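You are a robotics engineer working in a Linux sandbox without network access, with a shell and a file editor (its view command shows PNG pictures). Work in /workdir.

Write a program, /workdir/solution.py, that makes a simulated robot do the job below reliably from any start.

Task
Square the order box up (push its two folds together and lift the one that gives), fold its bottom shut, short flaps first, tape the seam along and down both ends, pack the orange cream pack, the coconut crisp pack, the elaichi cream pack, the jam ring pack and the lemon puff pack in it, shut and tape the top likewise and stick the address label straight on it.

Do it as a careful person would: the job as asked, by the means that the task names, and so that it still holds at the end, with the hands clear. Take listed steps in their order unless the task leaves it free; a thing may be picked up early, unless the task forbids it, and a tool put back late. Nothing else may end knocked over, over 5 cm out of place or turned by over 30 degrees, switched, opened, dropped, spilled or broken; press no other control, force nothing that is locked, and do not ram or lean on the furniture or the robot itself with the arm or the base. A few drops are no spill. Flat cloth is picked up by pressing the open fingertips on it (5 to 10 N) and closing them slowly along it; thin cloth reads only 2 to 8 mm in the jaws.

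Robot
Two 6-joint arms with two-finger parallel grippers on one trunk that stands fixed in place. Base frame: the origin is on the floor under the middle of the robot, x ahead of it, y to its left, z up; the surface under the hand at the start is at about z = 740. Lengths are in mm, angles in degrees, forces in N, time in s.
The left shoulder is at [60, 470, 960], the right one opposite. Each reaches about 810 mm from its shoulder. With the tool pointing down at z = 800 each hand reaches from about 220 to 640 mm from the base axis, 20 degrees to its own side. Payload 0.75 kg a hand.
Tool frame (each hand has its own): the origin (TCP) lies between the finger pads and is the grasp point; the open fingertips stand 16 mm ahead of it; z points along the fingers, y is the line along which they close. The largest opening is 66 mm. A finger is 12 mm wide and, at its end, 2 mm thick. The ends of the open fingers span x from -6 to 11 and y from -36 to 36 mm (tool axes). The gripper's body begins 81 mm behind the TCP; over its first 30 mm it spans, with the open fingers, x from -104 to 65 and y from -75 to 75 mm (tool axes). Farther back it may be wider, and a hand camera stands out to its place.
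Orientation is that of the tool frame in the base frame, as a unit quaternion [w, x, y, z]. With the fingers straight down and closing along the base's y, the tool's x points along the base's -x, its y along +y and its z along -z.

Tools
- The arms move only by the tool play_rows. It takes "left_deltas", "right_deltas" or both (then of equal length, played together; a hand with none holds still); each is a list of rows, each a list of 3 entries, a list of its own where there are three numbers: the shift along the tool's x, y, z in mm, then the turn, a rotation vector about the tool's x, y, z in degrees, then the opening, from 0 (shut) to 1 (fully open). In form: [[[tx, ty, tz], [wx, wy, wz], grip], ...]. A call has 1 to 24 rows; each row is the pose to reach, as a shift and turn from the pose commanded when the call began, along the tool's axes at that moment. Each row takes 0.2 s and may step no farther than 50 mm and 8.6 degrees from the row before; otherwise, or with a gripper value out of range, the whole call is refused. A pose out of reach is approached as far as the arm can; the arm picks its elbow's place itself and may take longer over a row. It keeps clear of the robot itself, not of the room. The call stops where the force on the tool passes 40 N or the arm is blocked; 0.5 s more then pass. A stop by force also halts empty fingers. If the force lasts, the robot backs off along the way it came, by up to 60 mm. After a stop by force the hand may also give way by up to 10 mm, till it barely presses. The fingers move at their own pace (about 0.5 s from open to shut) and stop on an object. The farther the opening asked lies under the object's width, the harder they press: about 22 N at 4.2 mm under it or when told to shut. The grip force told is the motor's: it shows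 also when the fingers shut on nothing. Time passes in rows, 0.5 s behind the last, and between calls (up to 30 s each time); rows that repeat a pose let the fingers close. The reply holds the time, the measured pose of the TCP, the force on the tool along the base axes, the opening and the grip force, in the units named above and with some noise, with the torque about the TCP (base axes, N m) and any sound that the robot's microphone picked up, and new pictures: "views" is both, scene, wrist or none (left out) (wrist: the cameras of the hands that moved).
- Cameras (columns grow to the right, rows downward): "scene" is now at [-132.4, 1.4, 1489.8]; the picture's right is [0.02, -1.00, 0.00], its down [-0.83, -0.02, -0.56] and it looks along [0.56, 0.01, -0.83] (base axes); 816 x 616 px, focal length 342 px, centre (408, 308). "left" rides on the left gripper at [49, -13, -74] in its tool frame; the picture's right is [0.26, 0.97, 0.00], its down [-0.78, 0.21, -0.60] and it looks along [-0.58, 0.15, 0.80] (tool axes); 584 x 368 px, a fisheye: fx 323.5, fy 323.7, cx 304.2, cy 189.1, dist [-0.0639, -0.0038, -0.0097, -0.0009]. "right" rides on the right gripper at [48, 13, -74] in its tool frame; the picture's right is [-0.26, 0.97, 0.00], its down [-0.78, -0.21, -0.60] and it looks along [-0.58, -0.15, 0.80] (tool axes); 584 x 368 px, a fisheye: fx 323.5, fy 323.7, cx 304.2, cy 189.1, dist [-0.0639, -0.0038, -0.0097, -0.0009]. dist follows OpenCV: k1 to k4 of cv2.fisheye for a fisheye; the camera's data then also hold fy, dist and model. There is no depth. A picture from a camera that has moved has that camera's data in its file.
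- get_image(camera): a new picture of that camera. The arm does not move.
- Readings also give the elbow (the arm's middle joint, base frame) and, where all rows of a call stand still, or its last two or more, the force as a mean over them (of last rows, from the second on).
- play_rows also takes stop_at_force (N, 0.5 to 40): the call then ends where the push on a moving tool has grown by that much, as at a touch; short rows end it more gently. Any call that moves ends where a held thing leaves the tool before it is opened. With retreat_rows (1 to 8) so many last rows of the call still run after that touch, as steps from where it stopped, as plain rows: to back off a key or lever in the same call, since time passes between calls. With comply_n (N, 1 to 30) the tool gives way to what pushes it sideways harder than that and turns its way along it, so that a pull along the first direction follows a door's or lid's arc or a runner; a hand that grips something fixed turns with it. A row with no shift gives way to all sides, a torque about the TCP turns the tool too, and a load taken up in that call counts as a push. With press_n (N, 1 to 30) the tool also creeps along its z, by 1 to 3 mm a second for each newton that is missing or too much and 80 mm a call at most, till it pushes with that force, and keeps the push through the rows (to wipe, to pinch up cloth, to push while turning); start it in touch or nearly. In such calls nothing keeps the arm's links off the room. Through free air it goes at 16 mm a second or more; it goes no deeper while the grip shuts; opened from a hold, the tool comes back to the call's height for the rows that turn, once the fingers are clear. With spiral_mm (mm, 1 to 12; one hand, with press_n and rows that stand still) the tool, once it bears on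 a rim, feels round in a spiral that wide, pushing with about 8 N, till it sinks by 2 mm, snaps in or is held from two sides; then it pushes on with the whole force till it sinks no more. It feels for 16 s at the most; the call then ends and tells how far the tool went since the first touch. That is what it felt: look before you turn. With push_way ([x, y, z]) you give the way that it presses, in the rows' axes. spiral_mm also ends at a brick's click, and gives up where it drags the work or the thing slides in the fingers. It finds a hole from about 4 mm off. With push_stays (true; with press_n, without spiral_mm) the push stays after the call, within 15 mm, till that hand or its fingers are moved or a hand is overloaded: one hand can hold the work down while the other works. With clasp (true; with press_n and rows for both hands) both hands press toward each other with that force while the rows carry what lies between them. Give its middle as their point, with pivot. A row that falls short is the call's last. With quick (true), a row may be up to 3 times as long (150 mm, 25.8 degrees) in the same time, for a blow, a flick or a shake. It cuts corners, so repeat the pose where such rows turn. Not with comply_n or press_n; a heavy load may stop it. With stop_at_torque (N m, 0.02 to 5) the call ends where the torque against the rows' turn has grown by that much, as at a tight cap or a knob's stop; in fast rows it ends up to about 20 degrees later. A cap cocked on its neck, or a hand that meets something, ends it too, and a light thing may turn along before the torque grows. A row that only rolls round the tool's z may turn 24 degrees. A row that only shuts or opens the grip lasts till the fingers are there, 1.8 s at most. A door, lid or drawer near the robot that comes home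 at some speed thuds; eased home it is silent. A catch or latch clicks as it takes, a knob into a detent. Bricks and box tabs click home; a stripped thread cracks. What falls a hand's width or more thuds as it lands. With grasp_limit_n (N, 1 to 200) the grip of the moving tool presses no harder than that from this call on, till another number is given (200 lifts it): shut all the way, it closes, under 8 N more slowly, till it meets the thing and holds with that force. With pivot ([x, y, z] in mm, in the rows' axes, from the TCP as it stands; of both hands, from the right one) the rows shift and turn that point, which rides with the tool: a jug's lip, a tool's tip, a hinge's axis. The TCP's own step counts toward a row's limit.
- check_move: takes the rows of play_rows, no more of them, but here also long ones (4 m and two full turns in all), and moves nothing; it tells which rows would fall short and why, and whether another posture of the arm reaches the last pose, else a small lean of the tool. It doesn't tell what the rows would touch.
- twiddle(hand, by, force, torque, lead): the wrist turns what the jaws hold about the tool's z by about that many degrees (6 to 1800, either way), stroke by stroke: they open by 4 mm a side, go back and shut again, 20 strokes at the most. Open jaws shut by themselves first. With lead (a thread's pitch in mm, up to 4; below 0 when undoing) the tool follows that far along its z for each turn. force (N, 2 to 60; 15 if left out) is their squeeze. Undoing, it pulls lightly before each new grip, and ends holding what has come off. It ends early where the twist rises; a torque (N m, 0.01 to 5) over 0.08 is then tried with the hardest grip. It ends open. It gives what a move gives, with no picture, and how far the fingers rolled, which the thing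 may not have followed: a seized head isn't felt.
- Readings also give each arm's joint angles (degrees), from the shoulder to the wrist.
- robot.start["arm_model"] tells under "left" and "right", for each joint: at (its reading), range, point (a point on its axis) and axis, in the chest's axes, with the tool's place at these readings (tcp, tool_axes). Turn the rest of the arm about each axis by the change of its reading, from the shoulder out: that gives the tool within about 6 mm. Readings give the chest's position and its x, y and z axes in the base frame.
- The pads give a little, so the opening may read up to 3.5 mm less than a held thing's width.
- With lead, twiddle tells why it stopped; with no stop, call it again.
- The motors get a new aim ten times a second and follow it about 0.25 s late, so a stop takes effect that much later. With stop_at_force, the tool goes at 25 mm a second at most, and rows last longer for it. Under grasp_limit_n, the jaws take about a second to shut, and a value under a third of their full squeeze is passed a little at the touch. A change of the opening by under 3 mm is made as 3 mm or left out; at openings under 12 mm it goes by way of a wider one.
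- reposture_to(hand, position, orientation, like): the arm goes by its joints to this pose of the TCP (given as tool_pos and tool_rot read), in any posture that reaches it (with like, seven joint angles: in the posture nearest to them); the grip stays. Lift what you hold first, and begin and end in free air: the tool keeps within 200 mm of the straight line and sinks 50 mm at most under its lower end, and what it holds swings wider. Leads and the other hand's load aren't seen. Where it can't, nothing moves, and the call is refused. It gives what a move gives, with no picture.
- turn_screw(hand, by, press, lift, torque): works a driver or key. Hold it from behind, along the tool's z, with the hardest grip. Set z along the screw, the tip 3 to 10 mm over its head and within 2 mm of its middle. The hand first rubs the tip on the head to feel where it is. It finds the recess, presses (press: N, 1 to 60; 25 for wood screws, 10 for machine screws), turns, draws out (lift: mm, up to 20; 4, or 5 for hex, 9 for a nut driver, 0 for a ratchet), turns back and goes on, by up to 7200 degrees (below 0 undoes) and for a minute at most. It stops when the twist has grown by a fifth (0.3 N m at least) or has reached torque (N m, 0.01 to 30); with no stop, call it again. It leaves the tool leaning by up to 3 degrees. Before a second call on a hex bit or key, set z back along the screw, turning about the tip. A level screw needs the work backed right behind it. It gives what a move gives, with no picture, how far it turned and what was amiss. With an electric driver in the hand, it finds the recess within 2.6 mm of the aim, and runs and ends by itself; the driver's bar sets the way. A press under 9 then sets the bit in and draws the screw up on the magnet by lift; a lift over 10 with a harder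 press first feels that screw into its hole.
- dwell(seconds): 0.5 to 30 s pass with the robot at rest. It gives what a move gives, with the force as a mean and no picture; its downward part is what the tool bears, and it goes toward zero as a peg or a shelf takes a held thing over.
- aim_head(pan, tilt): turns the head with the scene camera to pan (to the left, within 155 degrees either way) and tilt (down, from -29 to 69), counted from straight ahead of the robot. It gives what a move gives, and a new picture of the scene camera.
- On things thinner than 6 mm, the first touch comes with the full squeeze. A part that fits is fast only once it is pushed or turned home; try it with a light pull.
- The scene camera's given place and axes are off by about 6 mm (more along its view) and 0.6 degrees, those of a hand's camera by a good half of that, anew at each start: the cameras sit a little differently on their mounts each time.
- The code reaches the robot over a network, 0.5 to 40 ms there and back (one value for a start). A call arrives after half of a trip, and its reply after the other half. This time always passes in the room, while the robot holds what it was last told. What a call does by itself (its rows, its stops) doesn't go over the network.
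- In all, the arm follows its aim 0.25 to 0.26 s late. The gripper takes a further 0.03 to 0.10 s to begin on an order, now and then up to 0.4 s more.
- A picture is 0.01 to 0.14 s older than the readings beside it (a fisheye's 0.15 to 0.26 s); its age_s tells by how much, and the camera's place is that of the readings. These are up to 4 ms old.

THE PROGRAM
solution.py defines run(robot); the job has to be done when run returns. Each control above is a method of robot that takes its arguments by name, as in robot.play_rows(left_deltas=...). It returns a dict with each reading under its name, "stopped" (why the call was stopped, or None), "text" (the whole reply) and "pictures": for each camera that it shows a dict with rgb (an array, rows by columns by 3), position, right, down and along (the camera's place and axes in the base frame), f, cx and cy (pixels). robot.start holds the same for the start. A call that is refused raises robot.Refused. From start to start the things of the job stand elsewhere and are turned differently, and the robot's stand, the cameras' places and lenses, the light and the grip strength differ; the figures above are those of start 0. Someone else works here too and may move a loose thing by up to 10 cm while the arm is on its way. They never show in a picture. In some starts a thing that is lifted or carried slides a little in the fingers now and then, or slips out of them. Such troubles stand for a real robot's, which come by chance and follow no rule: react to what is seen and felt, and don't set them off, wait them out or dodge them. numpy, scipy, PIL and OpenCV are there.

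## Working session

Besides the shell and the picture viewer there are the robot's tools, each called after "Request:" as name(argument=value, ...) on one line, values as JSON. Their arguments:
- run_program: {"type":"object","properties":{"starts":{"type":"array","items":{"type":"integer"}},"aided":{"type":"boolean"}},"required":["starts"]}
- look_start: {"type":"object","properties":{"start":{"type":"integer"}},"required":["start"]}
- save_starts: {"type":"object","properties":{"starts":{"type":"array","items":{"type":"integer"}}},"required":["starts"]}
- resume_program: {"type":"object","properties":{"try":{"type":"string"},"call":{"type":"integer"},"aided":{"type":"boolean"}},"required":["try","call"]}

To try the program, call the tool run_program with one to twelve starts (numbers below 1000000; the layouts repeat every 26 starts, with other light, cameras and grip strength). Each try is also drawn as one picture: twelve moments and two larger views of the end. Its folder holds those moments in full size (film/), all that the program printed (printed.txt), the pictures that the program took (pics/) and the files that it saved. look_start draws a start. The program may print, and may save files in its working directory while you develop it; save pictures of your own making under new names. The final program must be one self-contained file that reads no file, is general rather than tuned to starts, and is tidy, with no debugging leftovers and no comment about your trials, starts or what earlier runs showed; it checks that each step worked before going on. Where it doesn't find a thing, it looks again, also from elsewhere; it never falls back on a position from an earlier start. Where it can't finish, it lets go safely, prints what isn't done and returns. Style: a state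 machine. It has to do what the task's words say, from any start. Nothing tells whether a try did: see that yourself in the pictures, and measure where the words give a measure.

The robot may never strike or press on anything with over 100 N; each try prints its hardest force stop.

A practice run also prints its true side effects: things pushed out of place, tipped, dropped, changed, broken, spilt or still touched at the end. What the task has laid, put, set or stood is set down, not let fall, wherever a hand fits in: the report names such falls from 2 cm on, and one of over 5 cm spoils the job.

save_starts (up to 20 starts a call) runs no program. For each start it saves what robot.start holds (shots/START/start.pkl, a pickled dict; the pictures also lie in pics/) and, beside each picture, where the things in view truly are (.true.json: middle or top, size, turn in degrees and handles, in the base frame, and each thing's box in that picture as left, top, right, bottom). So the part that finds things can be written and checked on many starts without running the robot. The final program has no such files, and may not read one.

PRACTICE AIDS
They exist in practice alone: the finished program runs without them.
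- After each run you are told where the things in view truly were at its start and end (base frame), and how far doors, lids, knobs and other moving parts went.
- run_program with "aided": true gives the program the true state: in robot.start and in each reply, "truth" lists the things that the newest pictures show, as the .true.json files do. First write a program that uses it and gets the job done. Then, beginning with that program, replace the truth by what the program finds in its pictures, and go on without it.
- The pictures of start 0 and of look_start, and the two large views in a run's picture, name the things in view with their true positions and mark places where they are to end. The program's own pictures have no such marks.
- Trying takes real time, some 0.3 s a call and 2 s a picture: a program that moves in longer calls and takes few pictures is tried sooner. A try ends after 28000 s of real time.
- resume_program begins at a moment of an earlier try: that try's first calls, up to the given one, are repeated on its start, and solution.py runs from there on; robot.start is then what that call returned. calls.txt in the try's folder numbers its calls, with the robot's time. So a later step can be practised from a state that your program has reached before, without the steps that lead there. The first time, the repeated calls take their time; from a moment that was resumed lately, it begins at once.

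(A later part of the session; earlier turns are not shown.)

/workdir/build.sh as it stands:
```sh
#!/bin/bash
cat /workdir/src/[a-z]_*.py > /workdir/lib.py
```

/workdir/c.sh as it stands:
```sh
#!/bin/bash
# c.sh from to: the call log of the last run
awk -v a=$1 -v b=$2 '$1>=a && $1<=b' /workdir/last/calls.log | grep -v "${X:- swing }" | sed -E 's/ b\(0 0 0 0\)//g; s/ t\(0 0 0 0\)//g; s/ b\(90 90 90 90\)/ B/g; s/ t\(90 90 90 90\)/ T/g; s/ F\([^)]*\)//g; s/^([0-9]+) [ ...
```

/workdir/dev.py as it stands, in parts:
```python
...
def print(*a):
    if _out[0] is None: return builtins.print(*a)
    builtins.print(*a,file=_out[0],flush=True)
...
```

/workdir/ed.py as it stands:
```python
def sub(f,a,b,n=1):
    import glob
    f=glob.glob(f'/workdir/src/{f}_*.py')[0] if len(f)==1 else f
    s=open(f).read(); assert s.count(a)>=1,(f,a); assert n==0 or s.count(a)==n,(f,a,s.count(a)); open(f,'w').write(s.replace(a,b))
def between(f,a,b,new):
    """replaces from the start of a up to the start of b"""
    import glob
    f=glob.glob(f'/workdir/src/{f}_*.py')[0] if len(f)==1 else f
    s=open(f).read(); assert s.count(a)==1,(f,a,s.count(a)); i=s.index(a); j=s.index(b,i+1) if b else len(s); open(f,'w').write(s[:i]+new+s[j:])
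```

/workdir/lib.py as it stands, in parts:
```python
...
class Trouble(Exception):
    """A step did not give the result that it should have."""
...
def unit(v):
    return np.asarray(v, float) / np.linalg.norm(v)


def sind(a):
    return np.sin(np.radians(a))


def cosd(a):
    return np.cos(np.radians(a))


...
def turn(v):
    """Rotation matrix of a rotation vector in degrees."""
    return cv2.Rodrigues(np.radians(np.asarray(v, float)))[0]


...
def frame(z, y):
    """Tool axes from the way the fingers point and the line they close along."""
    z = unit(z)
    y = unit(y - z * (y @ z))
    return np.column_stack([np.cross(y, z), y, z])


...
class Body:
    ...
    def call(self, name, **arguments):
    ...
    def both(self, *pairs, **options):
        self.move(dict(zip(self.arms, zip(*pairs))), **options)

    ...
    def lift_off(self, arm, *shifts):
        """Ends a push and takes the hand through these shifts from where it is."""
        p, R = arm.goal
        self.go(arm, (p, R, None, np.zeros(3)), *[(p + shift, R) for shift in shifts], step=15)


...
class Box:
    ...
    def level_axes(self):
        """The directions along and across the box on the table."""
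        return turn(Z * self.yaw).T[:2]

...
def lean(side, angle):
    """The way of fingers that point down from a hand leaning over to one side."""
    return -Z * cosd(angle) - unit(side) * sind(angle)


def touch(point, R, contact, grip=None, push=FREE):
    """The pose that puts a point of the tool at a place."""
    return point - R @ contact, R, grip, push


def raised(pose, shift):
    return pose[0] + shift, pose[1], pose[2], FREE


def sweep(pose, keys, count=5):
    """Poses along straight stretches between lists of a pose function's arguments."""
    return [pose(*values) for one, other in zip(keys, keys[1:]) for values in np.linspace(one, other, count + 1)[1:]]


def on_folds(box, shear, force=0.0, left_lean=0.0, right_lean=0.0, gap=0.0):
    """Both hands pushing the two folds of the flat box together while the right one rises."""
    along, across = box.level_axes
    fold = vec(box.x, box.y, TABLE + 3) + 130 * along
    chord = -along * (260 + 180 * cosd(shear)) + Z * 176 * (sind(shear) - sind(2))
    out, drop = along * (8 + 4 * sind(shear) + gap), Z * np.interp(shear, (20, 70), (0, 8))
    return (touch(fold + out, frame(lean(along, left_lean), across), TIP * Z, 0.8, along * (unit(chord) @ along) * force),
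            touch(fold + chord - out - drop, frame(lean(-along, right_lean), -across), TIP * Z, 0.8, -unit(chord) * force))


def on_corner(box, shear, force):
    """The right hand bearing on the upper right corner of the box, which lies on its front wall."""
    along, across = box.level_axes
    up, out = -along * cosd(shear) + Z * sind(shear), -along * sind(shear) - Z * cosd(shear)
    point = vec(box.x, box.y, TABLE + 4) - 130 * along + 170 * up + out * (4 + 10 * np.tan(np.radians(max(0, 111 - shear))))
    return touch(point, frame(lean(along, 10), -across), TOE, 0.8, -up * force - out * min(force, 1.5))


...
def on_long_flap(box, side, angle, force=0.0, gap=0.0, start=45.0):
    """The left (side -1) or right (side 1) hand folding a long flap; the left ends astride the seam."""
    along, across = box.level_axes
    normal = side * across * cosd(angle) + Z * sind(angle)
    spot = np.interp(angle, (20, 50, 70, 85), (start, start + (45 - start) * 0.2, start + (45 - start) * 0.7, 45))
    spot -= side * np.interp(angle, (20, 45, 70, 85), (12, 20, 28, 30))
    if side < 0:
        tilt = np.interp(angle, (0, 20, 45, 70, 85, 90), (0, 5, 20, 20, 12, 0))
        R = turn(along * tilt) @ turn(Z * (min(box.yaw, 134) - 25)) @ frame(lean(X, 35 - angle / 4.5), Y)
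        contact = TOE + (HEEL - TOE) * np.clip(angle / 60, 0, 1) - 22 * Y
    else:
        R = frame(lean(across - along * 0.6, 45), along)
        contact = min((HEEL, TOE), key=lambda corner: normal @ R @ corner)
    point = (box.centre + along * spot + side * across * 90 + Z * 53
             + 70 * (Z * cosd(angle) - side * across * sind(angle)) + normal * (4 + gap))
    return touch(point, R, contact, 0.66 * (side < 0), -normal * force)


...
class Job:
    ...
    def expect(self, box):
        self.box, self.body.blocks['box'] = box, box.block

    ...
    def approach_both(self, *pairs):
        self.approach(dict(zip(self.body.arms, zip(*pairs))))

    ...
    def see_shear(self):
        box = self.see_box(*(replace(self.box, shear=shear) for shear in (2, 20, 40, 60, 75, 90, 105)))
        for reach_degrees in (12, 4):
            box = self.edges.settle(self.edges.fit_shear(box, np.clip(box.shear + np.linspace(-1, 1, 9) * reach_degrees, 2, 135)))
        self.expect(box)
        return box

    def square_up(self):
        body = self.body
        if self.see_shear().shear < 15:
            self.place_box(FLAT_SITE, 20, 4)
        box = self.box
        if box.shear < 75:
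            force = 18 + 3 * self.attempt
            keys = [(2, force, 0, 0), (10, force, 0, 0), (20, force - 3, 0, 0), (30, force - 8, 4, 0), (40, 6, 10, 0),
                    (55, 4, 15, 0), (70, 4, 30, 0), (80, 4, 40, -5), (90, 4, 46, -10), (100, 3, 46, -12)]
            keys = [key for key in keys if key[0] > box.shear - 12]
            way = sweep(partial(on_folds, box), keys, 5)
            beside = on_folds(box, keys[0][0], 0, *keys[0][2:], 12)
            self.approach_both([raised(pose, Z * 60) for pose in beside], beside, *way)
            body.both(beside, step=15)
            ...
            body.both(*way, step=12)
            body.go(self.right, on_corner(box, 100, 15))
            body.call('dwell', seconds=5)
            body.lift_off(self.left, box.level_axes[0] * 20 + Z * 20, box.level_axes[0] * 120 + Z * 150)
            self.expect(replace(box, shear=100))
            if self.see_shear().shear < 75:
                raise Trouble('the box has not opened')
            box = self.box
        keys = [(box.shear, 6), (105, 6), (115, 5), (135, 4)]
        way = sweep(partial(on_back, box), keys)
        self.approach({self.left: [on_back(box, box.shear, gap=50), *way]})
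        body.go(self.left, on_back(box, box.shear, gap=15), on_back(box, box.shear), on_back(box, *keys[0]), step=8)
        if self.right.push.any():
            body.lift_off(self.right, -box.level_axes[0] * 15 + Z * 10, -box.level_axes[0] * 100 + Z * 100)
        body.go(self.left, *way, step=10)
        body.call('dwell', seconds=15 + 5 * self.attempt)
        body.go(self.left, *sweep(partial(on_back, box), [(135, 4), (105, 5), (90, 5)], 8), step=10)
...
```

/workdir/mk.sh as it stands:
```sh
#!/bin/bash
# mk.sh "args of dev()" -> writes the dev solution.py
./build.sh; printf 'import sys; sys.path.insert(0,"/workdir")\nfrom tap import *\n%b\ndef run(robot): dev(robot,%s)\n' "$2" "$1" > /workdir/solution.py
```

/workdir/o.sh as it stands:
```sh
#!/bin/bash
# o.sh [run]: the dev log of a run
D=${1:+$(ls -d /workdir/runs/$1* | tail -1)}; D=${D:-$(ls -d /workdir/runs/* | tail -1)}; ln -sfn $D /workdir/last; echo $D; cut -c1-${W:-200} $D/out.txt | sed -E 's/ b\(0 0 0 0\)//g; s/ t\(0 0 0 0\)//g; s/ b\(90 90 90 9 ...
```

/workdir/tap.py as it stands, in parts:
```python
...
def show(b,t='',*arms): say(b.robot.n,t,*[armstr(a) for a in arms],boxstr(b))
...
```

Request:
resume_program(try="068_start2", call=103, aided=true)

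```text
start 2: the program ran to its end; ended at 255 s after 76 calls; force stops 0; side effects: order tray is still touched; picture: runs/072_start2/film.png
truly, at the start (base frame, mm): order box middle [467.0, 104.0, 742.0], turned -82.0 degrees; orange cream pack middle [367.0, 371.0, 766.0], turned -84.0 degrees; order box inside top [420.0, 97.0, 833.0], turned -82.0 degrees; coconut crisp pack middle [431.0, 382.0, 766.0], turned -87.0 degrees; elaichi cream pack middle [495.0, 381.0, 766.0], turned -83.0 degrees; jam ring pack middle [558.0, 393.0, 766.0], turned -86.0 degrees; lemon puff pack middle [622.0, 392.0, 766.0], turned -84.0 degrees; address label middle [700.0, -188.0, 815.0], turned -91.0 degrees; order box back bottom flap middle [394.0, -88.0, 752.0], turned to 0.0 degrees (shut 90.0, open 0.0); order box front bottom flap middle [369.0, 90.0, 742.0], turned to 0.0 degrees (shut 90.0, open 0.0); order box left bottom flap middle [367.0, 130.0, 749.0], turned to 0.0 degrees (shut 90.0, open 0.0); order box back wall middle [492.0, -74.0, 752.0], turned to 178.0 degrees (shut 90.0, open 0.0); order box left wall middle [461.0, 143.0, 749.0], turned to 2.0 degrees (shut 90.0, open 0.0); order tray middle [495.0, 384.0, 746.0], turned -85.0 degrees; order box back top flap middle [590.0, -60.0, 752.0], turned to 0.0 degrees (shut 90.0, open 0.0); order box front top flap middle [564.0, 118.0, 742.0], turned to 0.0 degrees (shut 90.0, open 0.0)
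truly, at the end (base frame, mm): order box middle [393.0, 180.0, 742.0], turned -89.0 degrees; orange cream pack middle [369.0, 413.0, 766.0], turned -92.0 degrees; order box inside top [346.0, 180.0, 833.0], turned -89.0 degrees; coconut crisp pack middle [433.0, 416.0, 766.0], turned -95.0 degrees; elaichi cream pack middle [497.0, 408.0, 766.0], turned -91.0 degrees; jam ring pack middle [561.0, 411.0, 766.0], turned -94.0 degrees; lemon puff pack middle [625.0, 402.0, 766.0], turned -92.0 degrees; address label middle [700.0, -188.0, 815.0], turned -91.0 degrees; order box left wall middle [393.0, 220.0, 749.0], turned to 2.0 degrees (shut 90.0, open 0.0); order tray middle [497.0, 412.0, 746.0], turned -93.0 degrees; order box left bottom flap middle [298.0, 219.0, 749.0], turned to 0.0 degrees (shut 90.0, open 0.0); order box left top flap middle [488.0, 221.0, 749.0], turned to 0.1 degrees (shut 90.0, open 0.0); order box back wall middle [395.0, 0.0, 752.0], turned to 178.0 degrees (shut 90.0, open 0.0); order box front bottom flap middle [294.0, 179.0, 742.0], turned to 0.3 degrees (shut 90.0, open 0.0); order box back top flap middle [494.0, 1.0, 752.0], turned to 0.0 degrees (shut 90.0, open 0.0); order box front top flap middle [492.0, 181.0, 742.0], turned to 0.2 degrees (shut 90.0, open 0.0)
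truly, parts that move: order box back bottom flap turns from 90 (shut) to 0 (open) degrees: 0 at the start, 0 to 0 on the way, 0 at the end; order box front bottom flap turns from 90 (shut) to 0 (open) degrees: 0 at the start, 0 to 0.3 on the way, 0.3 at the end; order box left bottom flap turns from 90 (shut) to 0 (open) degrees: 0 at the start, 0 to 0.1 on the way, 0 at the end; order box back wall turns from 90 (shut) to 0 (open) degrees: 178 at the start, 170.4 to 178 on the way, 178 at the end; order box left wall turns from 90 (shut) to 0 (open) degrees: 2 at the start, 2 to 9.7 on the way, 2 at the end; order box back top flap turns from 90 (shut) to 0 (open) degrees: 0 at the start, 0 to 0 on the way, 0 at the end; order box front top flap turns from 90 (shut) to 0 (open) degrees: 0 at the start, 0 to 0.2 on the way, 0.2 at the end; order box left top flap turns from 90 (shut) to 0 (open) degrees: 0 at the start, 0 to 0.1 on the way, 0.1 at the end
```

```bash
cd /workdir && ./o.sh
```

```text
/workdir/runs/072_start2
    105 see_box [464.0 103.8 yaw98.1 r90 s2] c0.21 T
    120 see_box [417.7 -29.2 yaw90.6 r90 s2] c0.15 T[420.6 -30.1 yaw90.6 r90 s2] tilt0
    128 see_box [406.2 -43.9 yaw89.9 r90 s2] c0.15 T[409.1 -44.0 yaw90.1 r90 s2] tilt0
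(0, 0, 3, 3, 0, 18) s2.0/t0.0 s2.0/t0.0 s2.0/t0.0 s2.0/t0.0 [np.float64(10.3), np.float64(5.7)] (1 0 3) (0 0 0)
(14, 0, 0, 3, 3, 18) s2.0/t0.0 s2.0/t0.0 s9.4/t0.0 s9.7/t0.0 [np.float64(1.8), np.float64(3.6)] (-2 -17 1) (-1 18 -1)
(14, 8, 0, 3, 3, 18) s2.0/t0.0 s2.0/t0.0 s8.9/t0.0 s9.0/t0.0 [np.float64(2.2), np.float64(5.3)] (-2 -16 0) (-2 18 1)
(20, 0, 0, 3, 3, 18) s2.0/t0.0 s2.0/t0.0 s2.0/t3.0 s2.0/t3.0 [np.float64(6.9), np.float64(4.1)] (-3 -14 -2) (-3 18 2)
(-6, 0, 3, 3, 0, 18) s2.0/t0.0 s2.0/t0.0 s2.0/t0.0 s2.0/t0.0 [np.float64(7.7), np.float64(7.0)] (0 1 5) (0 0 0)
(0, 8, 3, 3, 0, 18) s2.0/t0.0 s2.0/t0.0 s2.0/t0.0 s2.0/t0.0 [np.float64(8.5), np.float64(8.9)] (1 0 3) (1 1 -1)
(0, -6, 3, 3, 0, 18) s2.0/t0.0 s2.0/t0.0 s2.0/t0.0 s2.0/t0.0 [np.float64(8.8), np.float64(8.9)] (1 -1 1) (1 0 -1)
(0, 0, 3, 3, 0, 25) s2.0/t0.0 s2.1/t0.0 s9.2/t0.0 s9.6/t0.0 [np.float64(2.8), np.float64(4.4)] (-2 -25 3) (-2 24 0)
(0, 0, 3, 3, 0, 18) s2.0/t0.0 s2.0/t0.0 s2.0/t3.0 s9.5/t0.0 [np.float64(2.7), np.float64(4.5)] (-1 -18 3) (-1 18 0)
HALT 177
END 179 t=255 real=89
```

```bash
cd /workdir && python - <<'EOF'
from ed import *
between('g',"def on_folds(","def on_corner",'''def on_folds(box, shear, force=0.0, left_lean=12.0, right_lean=0.0, gap=0.0):
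    """The left fingertips standing on the table at one fold of the flat box, the right pushing and lifting the other."""
    along, across = box.level_axes
    fold = vec(box.x, box.y, TABLE) + 130 * along
    chord = -along * (260 + 180 * cosd(shear)) + Z * 176 * (sind(shear) - sind(2))
    out, rise = along * (4 * sind(shear) + gap), Z * np.interp(shear, (20, 70), (4, -5))
    return (touch(fold + out + along * 12 * cosd(left_lean), frame(lean(along, left_lean), across), HEEL, 0.8,
                  along * (unit(chord) @ along) * force - Z * min(force, 3)),
            touch(fold + chord - out - 8 * along + rise, frame(lean(-along, right_lean), -across), TIP * Z, 0.8,
                  -unit(chord) * force))


''')
between('h',"        box = self.box\n        if box.shear < 75:","        keys = [(box.shear, 6), (105, 6)",'''        if self.box.shear < 75:
            self.open_box(self.box)
        box = self.box
''')
sub('h',"    def square_up(self):\n",'''    def open_box(self, box):
        """Pushes the folds together and lifts the right one; the right hand is left holding the box open."""
        body, along = self.body, box.level_axes[0]
        force = 21 + 2 * self.attempt
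        keys = [(2, force, 12, 0), (5, force, 12, 0), (10, force, 12, 0), (20, 15, 12, 0), (30, 10, 12, 0), (40, 6, 12, 0),
                (55, 4, 15, 0), (70, 4, 30, 0), (80, 4, 40, -5), (90, 4, 46, -10), (100, 3, 46, -12)]
        keys = [key for key in keys if key[0] > box.shear - 12]
        way = sweep(partial(on_folds, box), keys)
        beside, touching = (on_folds(box, keys[0][0], 0, *keys[0][2:], gap) for gap in (14, 0))
        self.approach_both([raised(pose, Z * 60) for pose in beside], beside, *way)
        body.both([raised(pose, Z * 10) for pose in beside], step=15)
        body.both((beside[0][:3] + (-2 * Z,), beside[1]), (touching[0][:3] + (-2 * Z,), touching[1]), step=5)
        for count, key in enumerate(keys):
            body.both(*way[5 * count - 5:5 * count] or [on_folds(box, *key)], step=12, wait=2 * (key[0] < 15))
            slack = (self.left.lag - self.right.lag) @ along
            if slack > 20 or self.right.felt @ along < key[1] - 10:
                body.both(*[[raised(pose, FREE) for pose in pair] for pair in way[:5 * count][::-2]], beside, step=12)
                raise Trouble('the fold does not give')
        body.go(self.right, on_corner(box, 100, 15))
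        body.call('dwell', seconds=5)
        body.lift_off(self.left, along * 20 + Z * 20, along * 120 + Z * 150)
        self.expect(replace(box, shear=100))
        if self.see_shear().shear < 75:
            raise Trouble('the box has not stayed open')

    def square_up(self):
''')
EOF
./mk.sh "run='068_start2',n=103,troubles=0"; python dry2.py 2 | head -8
```

```text
== 0 survey try0 t=0 real=0 
== 73 park_gun try0 t=73 real=0 
== 102 square_up try0 t=138 real=0 
  !! at square_up:1542/open_box:1529
  !! 128 the fold does not give
HALT 128
END 128 t=186 real=1
LOW ('pitch', 'park_gun') (1, 'park_gun:1497/take_gun:1409/glide:343', ['(257 520 1106)', '(379 -334 819)'])
```

```bash
cd /workdir && cat > drystub.py <<'EOF'
Arm.felt=property(lambda s:s.push); Arm.lag=property(lambda s:np.zeros(3))
EOF
Q=1 python dry2.py 2
```

```text
The box is packed, taped and labelled.
  !! 780 The box is packed, taped and labelled.
END 780 t=1519 real=8
LOW ('pitch', 'park_gun') (1, 'park_gun:1497/take_gun:1409/glide:343', ['(257 520 1106)', '(379 -334 819)'])
LOW ('hands', 'tape_seam') (13, 'tape_seam:1692/roll_tape:1468', ['(381 19 844)', '(251 37 1039)'])
LOW ('stand', 'tape_seam') (14, 'tape_seam:1692/roll_tape:1468', ['(381 19 844)', '(191 114 914)'])
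LOW ('pitch', 'tape_seam') (3, 'tape_seam:1691/glide:343', ['(381 19 844)', '(396 -150 1103)'])
LOW ('torque', 'tape_seam') (-106, 'tape_seam:1692/roll_tape:1468', ['(381 19 844)', '(146 132 960)'])
LOW ('pitch', 'check_tape') (4, 'check_tape:1703/put_gun:1445', ['(254 519 1101)', '(580 -194 1210)'])
LOW ('feeder', 'take_label') (-20, 'take_label:1797', ['(254 519 1101)', '(641 -185 848)'])
LOW ('pitch', 'return_gun') (1, 'return_gun:1834/put_gun:1451/glide:343', ['(254 519 1101)', '(385 -331 828)'])
```

Request:
resume_program(try="068_start2", call=103, aided=true)

```text
start 2: the program ran to its end; ended at 392 s after 131 calls; force stops 0; side effects: none; picture: runs/073_start2/film.png
truly, at the start (base frame, mm): order box middle [467.0, 104.0, 742.0], turned -82.0 degrees; orange cream pack middle [367.0, 371.0, 766.0], turned -84.0 degrees; order box inside top [420.0, 97.0, 833.0], turned -82.0 degrees; coconut crisp pack middle [431.0, 382.0, 766.0], turned -87.0 degrees; elaichi cream pack middle [495.0, 381.0, 766.0], turned -83.0 degrees; jam ring pack middle [558.0, 393.0, 766.0], turned -86.0 degrees; lemon puff pack middle [622.0, 392.0, 766.0], turned -84.0 degrees; address label middle [700.0, -188.0, 815.0], turned -91.0 degrees; order box back bottom flap middle [394.0, -88.0, 752.0], turned to 0.0 degrees (shut 90.0, open 0.0); order box front bottom flap middle [369.0, 90.0, 742.0], turned to 0.0 degrees (shut 90.0, open 0.0); order box left bottom flap middle [367.0, 130.0, 749.0], turned to 0.0 degrees (shut 90.0, open 0.0); order box back wall middle [492.0, -74.0, 752.0], turned to 178.0 degrees (shut 90.0, open 0.0); order box left wall middle [461.0, 143.0, 749.0], turned to 2.0 degrees (shut 90.0, open 0.0); order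 tray middle [495.0, 384.0, 746.0], turned -85.0 degrees; order box back top flap middle [590.0, -60.0, 752.0], turned to 0.0 degrees (shut 90.0, open 0.0); order box front top flap middle [564.0, 118.0, 742.0], turned to 0.0 degrees (shut 90.0, open 0.0)
truly, at the end (base frame, mm): order box middle [323.0, -171.0, 884.0], turned -42.0 degrees; orange cream pack middle [367.0, 371.0, 766.0], turned -84.0 degrees; order box inside top [384.0, -102.0, 931.0], turned -42.0 degrees; coconut crisp pack middle [431.0, 382.0, 766.0], turned -87.0 degrees; elaichi cream pack middle [495.0, 381.0, 766.0], turned -83.0 degrees; jam ring pack middle [558.0, 393.0, 766.0], turned -86.0 degrees; lemon puff pack middle [622.0, 392.0, 766.0], turned -84.0 degrees; address label middle [700.0, -188.0, 815.0], turned -91.0 degrees; order box front bottom flap middle [322.0, -172.0, 983.0], turned to -1.3 degrees (shut 90.0, open 0.0); order box right bottom flap middle [451.0, -160.0, 934.0], turned to 89.0 degrees (shut 90.0, open 0.0); order tray middle [495.0, 384.0, 746.0], turned -85.0 degrees
truly, parts that move: order box back bottom flap turns from 90 (shut) to 0 (open) degrees: 0 at the start, -1.4 to 0 on the way, -1.4 at the end; order box front bottom flap turns from 90 (shut) to 0 (open) degrees: 0 at the start, -1.3 to 1.4 on the way, -1.3 at the end; order box left bottom flap turns from 90 (shut) to 0 (open) degrees: 0 at the start, -4 to 143.2 on the way, 87.5 at the end; order box back wall turns from 90 (shut) to 0 (open) degrees: 178 at the start, 45.7 to 178 on the way, 91.7 at the end; order box left wall turns from 90 (shut) to 0 (open) degrees: 2 at the start, 2 to 134.3 on the way, 88.3 at the end; order box back top flap turns from 90 (shut) to 0 (open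) degrees: 0 at the start, 0 to 0.5 on the way, 0.5 at the end; order box front top flap turns from 90 (shut) to 0 (open) degrees: 0 at the start, -0.1 to 0.1 on the way, -0.1 at the end; order box left top flap turns from 90 (shut) to 0 (open) degrees: 0 at the start, 0 to 0 on the way, -0 at the end
```

```bash
cd /workdir && ./o.sh; ./c.sh 125 160
```

```text
/workdir/runs/073_start2
== 103 square_up try0 t=106 real=0 
    105 see_box [464.0 103.8 yaw98.1 r90 s2] c0.21 T
    105 see_shear [464.0 103.8 yaw98.1 r90 s2]
    120 see_box [415.6 -30.7 yaw90.9 r90 s2] c0.14 T[418.5 -31.1 yaw91.1 r90 s2] tilt0
    143 see_box [415.4 -29.1 yaw91.7 r90 s100] c0.18 T[417.1 -25.2 yaw91.7 r90 s98 b(1 0 0 0)] tilt1
    143 see_shear [415.1 -27.1 yaw91.6 r90 s99]
    163 see_box [415.8 -26.6 yaw91.4 r90 s90] c0.20 T[419.2 -27.7 yaw90.9 r90 s90] tilt0
    163 see_shear [415.8 -26.6 yaw91.4 r90 s90]
== 163 stand_bottom_up try0 t=239 real=105 [419.2 -27.7 yaw90.9 r90 s90] tilt0
    165 see_box [415.8 -26.6 yaw91.4 r90 s90] c0.20 T[419.2 -27.7 yaw90.9 r90 s90] tilt0
    186 see_box [382.9 -27.3 yaw89.7 r180 s90] c0.20 T[388.0 -27.0 yaw90.6 r180 s89]
== 186 present_box try0 t=288 real=134 [388.0 -27.0 yaw90.6 r180 s89]
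    188 see_box [383.1 -27.8 yaw89.8 r180 s90] c0.21 T[388.0 -27.0 yaw90.6 r180 s89]
    206 see_box [382.8 -106.9 yaw138.7 r180 s90] c0.18 T[387.7 -105.9 yaw138.8 r180 s89 b(1 -1 0 1)]
== 206 shut_flaps try0 t=318 real=154 [387.7 -105.9 yaw138.8 r180 s89 b(1 -1 0 1)]
    208 see_box [382.6 -106.9 yaw138.7 r180 s90] c0.18 T[387.7 -105.9 yaw138.8 r180 s89 b(1 -1 0 1)]
    208 see_flaps [382.3 -106.9 yaw138.6 r180 s90 b(3 0 0 3)] T[387.7 -105.9 yaw138.8 r180 s89 b(1 -1 0 1)]
    231 see_box [379.6 -104.6 yaw138.0 r180 s90 b(0 88 0 88)] c0.22 T[385.0 -102.5 yaw138.2 r180 s90 b(-1 88 0 89)]
    231 see_flaps [379.6 -104.6 yaw138.0 r180 s90 b(0 87 0 87)] T[385.0 -102.5 yaw138.2 r180 s90 b(-1 87 0 89)]
  !! at shut_flaps:1580/fold_bottom_flaps:1623/approach_both:1322/approach:1314/reach:663/posture_for:657
  !! 232 the left arm has no posture for [ 385.   24. 1058.]
HALT 232
END 234 t=392 real=197
125 approach:1315 look scene
126 open_box:1522 L(413 125 768) lag(0 1 1) push(0 0 -1) o53 | R(420 -364 770) lag(0 -1 0) push(0 0 1) o53   [418.5 -31.1 yaw91.1 r90 s2] tilt0
127 open_box:1523 L(414 115 755) lag(0 4 -2) push(0 -1 -1) o53 | R(420 -351 760) lag(0 -2 0) push(0 1 0) o53   [418.8 -29.5 yaw91.0 r90 s2] tilt0
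128 open_box:1525 L(413 112 755) lag(-1 1 -3) push(-1 -20 1) o53 | R(421 -349 760) lag(0 0 0) push(0 21 -1) o53   [419.6 -28.2 yaw91.0 r90 s2] tilt0
129 open_box:1525 L(413 111 755) lag(-1 0 -3) push(-1 -19 1) o53 | R(422 -349 769) lag(1 0 0) push(-2 21 1) o53   [419.7 -28.5 yaw91.1 r90 s5] tilt0
130 open_box:1525 L(413 111 755) lag(-1 0 -2) push(-2 -19 1) o53 | R(423 -347 785) lag(2 0 1) push(-2 21 -1) o53   [420.4 -28.7 yaw91.1 r90 s10] tilt0
131 open_box:1525 L(413 110 755) lag(0 -2 -3) push(-4 -11 4) o53 | R(421 -340 815) lag(1 -1 1) push(-2 15 -1) o53   [420.0 -29.6 yaw91.0 r90 s20] tilt0
132 open_box:1525 L(412 111 755) lag(-1 -2 -3) push(-3 -6 3) o53 | R(422 -329 841) lag(2 -3 1) push(-1 11 -2) o53   [419.9 -29.4 yaw91.1 r90 s29] tilt0
133 open_box:1525 L(412 112 755) lag(-1 -2 -3) push(-3 -2 3) o53 | R(422 -313 865) lag(2 -4 2) push(0 8 -4) o53   [420.0 -29.4 yaw91.1 r90 s38] tilt0
134 open_box:1525 L(412 115 755) lag(-2 1 -3) push(-1 -3 0) o53 | R(422 -282 894) lag(3 -6 3) push(0 7 -5) o53   [419.7 -27.1 yaw91.2 r90 s52] tilt0
135 open_box:1525 L(412 120 754) lag(-1 1 -2) push(-1 -2 0) o53 | R(424 -237 915) lag(5 -3 5) push(-1 5 -7) o53   [420.6 -26.6 yaw91.2 r90 s69] tilt1
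136 open_box:1525 L(411 121 753) lag(-2 1 -3) push(0 -3 0) o53 | R(423 -203 927) lag(5 -1 9) push(-2 4 -9) o52   [420.0 -27.0 yaw91.4 r90 s81] e6 tilt1
137 open_box:1525 L(412 122 752) lag(-2 1 -3) push(0 -3 0) o53 | R(421 -167 931) lag(4 3 11) push(-3 2 -10) o52   [419.6 -27.7 yaw91.3 r90 s92] e7 tilt2
138 open_box:1525 L(411 122 752) lag(-2 1 -3) push(-1 -1 0) o53 | R(418 -132 929) lag(0 6 11) push(-2 0 -10) o52   [417.9 -27.4 yaw91.4 r90 s104 b(1 0 0 0)] e10 tilt2
139 open_box:1530 R(418 -145 930) lag(0 -3 0) push(0 0 -14) o52   [417.8 -27.5 yaw91.4 r90 s99 b(1 0 0 0)] e10 tilt2
141 lift_off:394 L(411 241 904) lag(0 0 -1) push(0 1 1) o53   [416.9 -25.3 yaw91.7 r90 s98] tilt1
143 seek:1267 look scene
148 approach:1315 look scene
149 square_up:1547 L(411 81 941) lag(-2 0 -3) push(-1 3 -3) o53   [417.4 -25.4 yaw91.4 r90 s98 b(1 0 0 0)] tilt1
150 lift_off:394 R(419 -242 1030) lag(-1 0 -1) push(0 0 1) o53   [418.3 -25.3 yaw91.5 r90 s98 b(1 0 0 0)] tilt0
151 square_up:1550 L(409 183 891) lag(-1 3 -2) push(1 -1 -4) o53   [418.5 -25.4 yaw91.6 r90 s134 b(1 0 0 0)] tilt0
153 square_up:1552 L(414 63 942) lag(1 4 -4) push(1 0 -3) o53   [418.7 -27.7 yaw91.5 r90 s93 b(1 0 0 0)] tilt0
154 square_up:1552 L(414 56 942) lag(1 3 -4) push(0 1 -3) o53   [418.5 -27.6 yaw91.5 r90 s91 b(1 0 0 0)] tilt0
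155 square_up:1553 L(414 54 967) lag(1 1 1) push(0 -1 -1) o53   [418.6 -27.6 yaw91.5 r90 s90 b(1 0 0 0)] tilt0
156 square_up:1554 L(413 54 1026) lag(0 0 0) push(-1 1 0) o53   [418.6 -27.6 yaw91.5 r90 s90 b(1 0 0 0)] tilt0
```

```bash
cd /workdir/tmp && cat > r5.py <<'EOF'
from r2 import *
for site in((379.6,-104.6,138),(388,-102,138),(395,-110,135),(380,-95,141)):
    b=Box(*site,180); print(site)
    show(L,[raised(on_long_flap(b,-1,0,0,17),Z*40)]+[on_long_flap(b,-1,*k) for k in LONG_FOLD])
EOF
python r5.py | cut -c1-330 | grep -v ' -[5-7][0-9] [0-9]*)'
```

```text
(379.6, -104.6, 138)
(-49 17 75 -15 56 -154) (-52 18 81 -15 49 -154) (-53 22 74 -16 54 -158) (-52 24 73 -31 57 -154) (-54 28 70 -28 60 -157) (-58 32 64 -16 65 -164) (-63 36 56 -2 73 -171)
(388, -102, 138)
(-48 18 74 -15 57 -153) (-51 19 80 -15 49 -153) (-52 22 73 -17 55 -157) (-51 25 72 -31 58 -153) (-53 28 69 -28 61 -156) (-57 32 63 -16 66 -163) (-62 37 56 -2 73 -171)
(395, -110, 135)
(-48 21 68 -15 59 -153) (-50 22 75 -15 51 -153) (-52 25 68 -17 57 -157) (-50 29 66 -30 61 -154) (-53 32 63 -27 64 -157) (-57 35 58 -16 69 -164) (-61 39 51 -3 75 -170)
(380, -95, 141)
(-49 14 78 -15 55 -153) (-51 16 84 -15 48 -153) (-53 19 78 -17 53 -157) (-52 22 78 -32 55 -152) (-54 25 74 -28 58 -156) (-58 30 68 -16 63 -164) (-63 34 60 -2 71 -171)
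```

```bash
cd /workdir && python - <<'EOF'
from ed import *
sub('g',"turn(Z * (min(box.yaw, 134) - 25))","turn(Z * (min(box.yaw, 130) - 25))")
sub('g',"contact = TOE + (HEEL - TOE) * np.clip(angle / 60, 0, 1) - 22 * Y","contact = TOE + (HEEL - TOE) * np.clip(angle / 60, 0, 1) - 24 * Y")
sub('g',"0.66 * (side < 0)","0.72 * (side < 0)")
EOF
./mk.sh "run='073_start2',n=206,troubles=0"
```

```text
(no output)
```

Request:
resume_program(try="073_start2", call=206, aided=true)

```text
start 2: the program ran to its end; ended at 457 s after 71 calls; force stops 0; side effects: order box back bottom is still touched; order box front bottom is still touched; order gun is still touched; picture: runs/074_start2/film.png
truly, at the start (base frame, mm): order box middle [467.0, 104.0, 742.0], turned -82.0 degrees; orange cream pack middle [367.0, 371.0, 766.0], turned -84.0 degrees; order box inside top [420.0, 97.0, 833.0], turned -82.0 degrees; coconut crisp pack middle [431.0, 382.0, 766.0], turned -87.0 degrees; elaichi cream pack middle [495.0, 381.0, 766.0], turned -83.0 degrees; jam ring pack middle [558.0, 393.0, 766.0], turned -86.0 degrees; lemon puff pack middle [622.0, 392.0, 766.0], turned -84.0 degrees; address label middle [700.0, -188.0, 815.0], turned -91.0 degrees; order box back bottom flap middle [394.0, -88.0, 752.0], turned to 0.0 degrees (shut 90.0, open 0.0); order box front bottom flap middle [369.0, 90.0, 742.0], turned to 0.0 degrees (shut 90.0, open 0.0); order box left bottom flap middle [367.0, 130.0, 749.0], turned to 0.0 degrees (shut 90.0, open 0.0); order box back wall middle [492.0, -74.0, 752.0], turned to 178.0 degrees (shut 90.0, open 0.0); order box left wall middle [461.0, 143.0, 749.0], turned to 2.0 degrees (shut 90.0, open 0.0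); order tray middle [495.0, 384.0, 746.0], turned -85.0 degrees; order box back top flap middle [590.0, -60.0, 752.0], turned to 0.0 degrees (shut 90.0, open 0.0); order box front top flap middle [564.0, 118.0, 742.0], turned to 0.0 degrees (shut 90.0, open 0.0)
truly, at the end (base frame, mm): order box middle [346.0, -171.0, 884.0], turned -36.0 degrees; orange cream pack middle [367.0, 371.0, 766.0], turned -84.0 degrees; order box inside top [400.0, -96.0, 931.0], turned -36.0 degrees; coconut crisp pack middle [431.0, 382.0, 766.0], turned -87.0 degrees; elaichi cream pack middle [495.0, 381.0, 766.0], turned -83.0 degrees; jam ring pack middle [558.0, 393.0, 766.0], turned -86.0 degrees; lemon puff pack middle [622.0, 392.0, 766.0], turned -84.0 degrees; address label middle [700.0, -188.0, 815.0], turned -91.0 degrees; order box left bottom flap middle [328.0, -43.0, 933.0], turned to 90.0 degrees (shut 90.0, open 0.0); order box left wall middle [290.0, -18.0, 884.0], turned to 92.0 degrees (shut 90.0, open 0.0); red tape gun middle [597.0, -230.0, 1128.0], turned 133.0 degrees; order box back bottom flap middle [421.0, -55.0, 937.0], turned to 90.3 degrees (shut 90.0, open 0.0); order box front bottom flap middle [373.0, -134.0, 937.0], turned to 90.3 degrees (shut 90.0, open 0.0); order box back wall middle [448.0, -18.0, 884.0], turned to 88.0 degrees (shut 90.0, open 0.0); order box left top flap middle [290.0, -18.0, 789.0], turned to -0.0 degrees (shut 90.0, open 0.0); order box right bottom flap middle [466.0, -146.0, 933.0], turned to 90.0 degrees (shut 90.0, open 0.0)
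truly, parts that move: order box back bottom flap turns from 90 (shut) to 0 (open) degrees: 0 at the start, -0.5 to 90.3 on the way, 90.3 at the end; order box front bottom flap turns from 90 (shut) to 0 (open) degrees: 0 at the start, -0.5 to 90.3 on the way, 90.3 at the end; order box left bottom flap turns from 90 (shut) to 0 (open) degrees: 0 at the start, -4 to 142.9 on the way, 90 at the end; order box back wall turns from 90 (shut) to 0 (open) degrees: 178 at the start, 45.7 to 178 on the way, 88 at the end; order box left wall turns from 90 (shut) to 0 (open) degrees: 2 at the start, 2 to 134.3 on the way, 92 at the end; order box back top flap turns from 90 (shut) to 0 (open) degrees: 0 at the start, -0.6 to 1.5 on the way, -0.6 at the end; order box front top flap turns from 90 (shut) to 0 (open) degrees: 0 at the start, -0.5 to 1.8 on the way, 1.8 at the end; order box left top flap turns from 90 (shut) to 0 (open) degrees: 0 at the start, 0 to 0 on the way, -0 at the end
```

```bash
cd /workdir && ./o.sh; ./c.sh 232 260
```

```text
/workdir/runs/074_start2
== 206 shut_flaps try0 t=318 real=94 [389.3 -102.9 yaw138.8 r180 s89 b(1 -1 0 1)]
    208 see_box [383.8 -103.4 yaw138.7 r180 s90] c0.18 T[389.3 -102.9 yaw138.8 r180 s89 b(1 -1 0 1)]
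    208 see_flaps [383.5 -103.7 yaw138.6 r180 s90 b(3 111 0 0)] T[389.3 -102.9 yaw138.8 r180 s89 b(1 -1 0 1)]
    231 see_box [380.9 -100.9 yaw138.0 r180 s90 b(0 88 0 88)] c0.22 T[386.8 -98.8 yaw137.6 r180 s90 b(0 88 0 89)]
    231 see_flaps [380.7 -100.9 yaw138.0 r180 s90 b(0 87 0 87)] T[386.8 -98.8 yaw137.6 r180 s90 b(0 87 0 89)]
    252 see_box [391.8 -93.4 yaw144.0 r180 s90 B] c0.18 T[400.4 -96.4 yaw144.4 r180 s92 B t(0 0 -1 0)]
== 252 tape_seam try0 t=428 real=166 [400.4 -96.4 yaw144.4 r180 s92 B t(0 0 -1 0)]
    254 see_box [392.5 -93.8 yaw143.9 r180 s90 B] c0.18 T[400.2 -96.4 yaw144.4 r180 s92 B t(0 0 -1 0)]
    256 see_gun (588 -463 768) 23.2 T?
    269 see_box [392.3 -93.4 yaw144.0 r180 s90 B] c0.17 T[400.1 -96.4 yaw144.4 r180 s92 B]
  !! at tape_seam:1677/see_gun_in_hand:1436
  !! 275 the tape gun is not in the hand
HALT 275
END 277 t=457 real=192
232 approach:1313 L(256 519 1096) lag(-1 0 -2) push(2 0 4) o48   [386.8 -98.8 yaw137.6 r180 s90 b(0 87 0 89)]
237 approach:1313 R(255 -519 1098) lag(-2 0 -1) push(3 -1 1) o0   [385.2 -98.4 yaw138.2 r180 s88 b(0 87 0 89) t(0 0 2 0)]
242 approach:1315 look scene
243 fold_bottom_flaps:1624 L(383 28 1019) lag(-2 -1 1) push(1 0 0) o48 | R(276 -175 1019) lag(-2 0 0) push(1 1 -1) o0   [385.2 -98.4 yaw138.3 r180 s88 b(0 87 0 89) t(0 0 2 0)]
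244 fold_bottom_flaps:1625 L(325 -34 965) lag(8 4 -4) push(-3 2 -4) o48 | R(350 -110 961) lag(-7 4 -4) push(1 -2 -4) o0   [400.8 -96.1 yaw144.3 r180 s92 b(86 90 83 90) t(2 0 0 0)]
245 fold_bottom_flaps:1625 L(322 -37 956) lag(7 4 -5) push(-3 1 -3) o48 | R(350 -110 957) lag(-8 3 -3) push(1 -2 -4) o0   [400.7 -96.2 yaw144.3 r180 s92 b(90 90 88 90) t(2 0 0 0)]
247 shut_flaps:1585 L(322 -38 953) lag(7 4 -8) push(-3 3 -10) o48   [400.7 -96.3 yaw144.3 r180 s92 B t(2 0 0 0)]
248 lift_off:394 R(361 -169 1032) lag(0 0 1) push(0 -1 0) o0   [400.6 -96.4 yaw144.4 r180 s92 B]
252 seek:1267 look scene
254 seek:1267 look scene
256 seek:1267 look scene
257 take_gun:1401 R(257 -520 1101) lag(0 -1 3) push(1 0 -6) o49   [400.2 -96.4 yaw144.4 r180 s92 B t(0 0 -1 0)]
```

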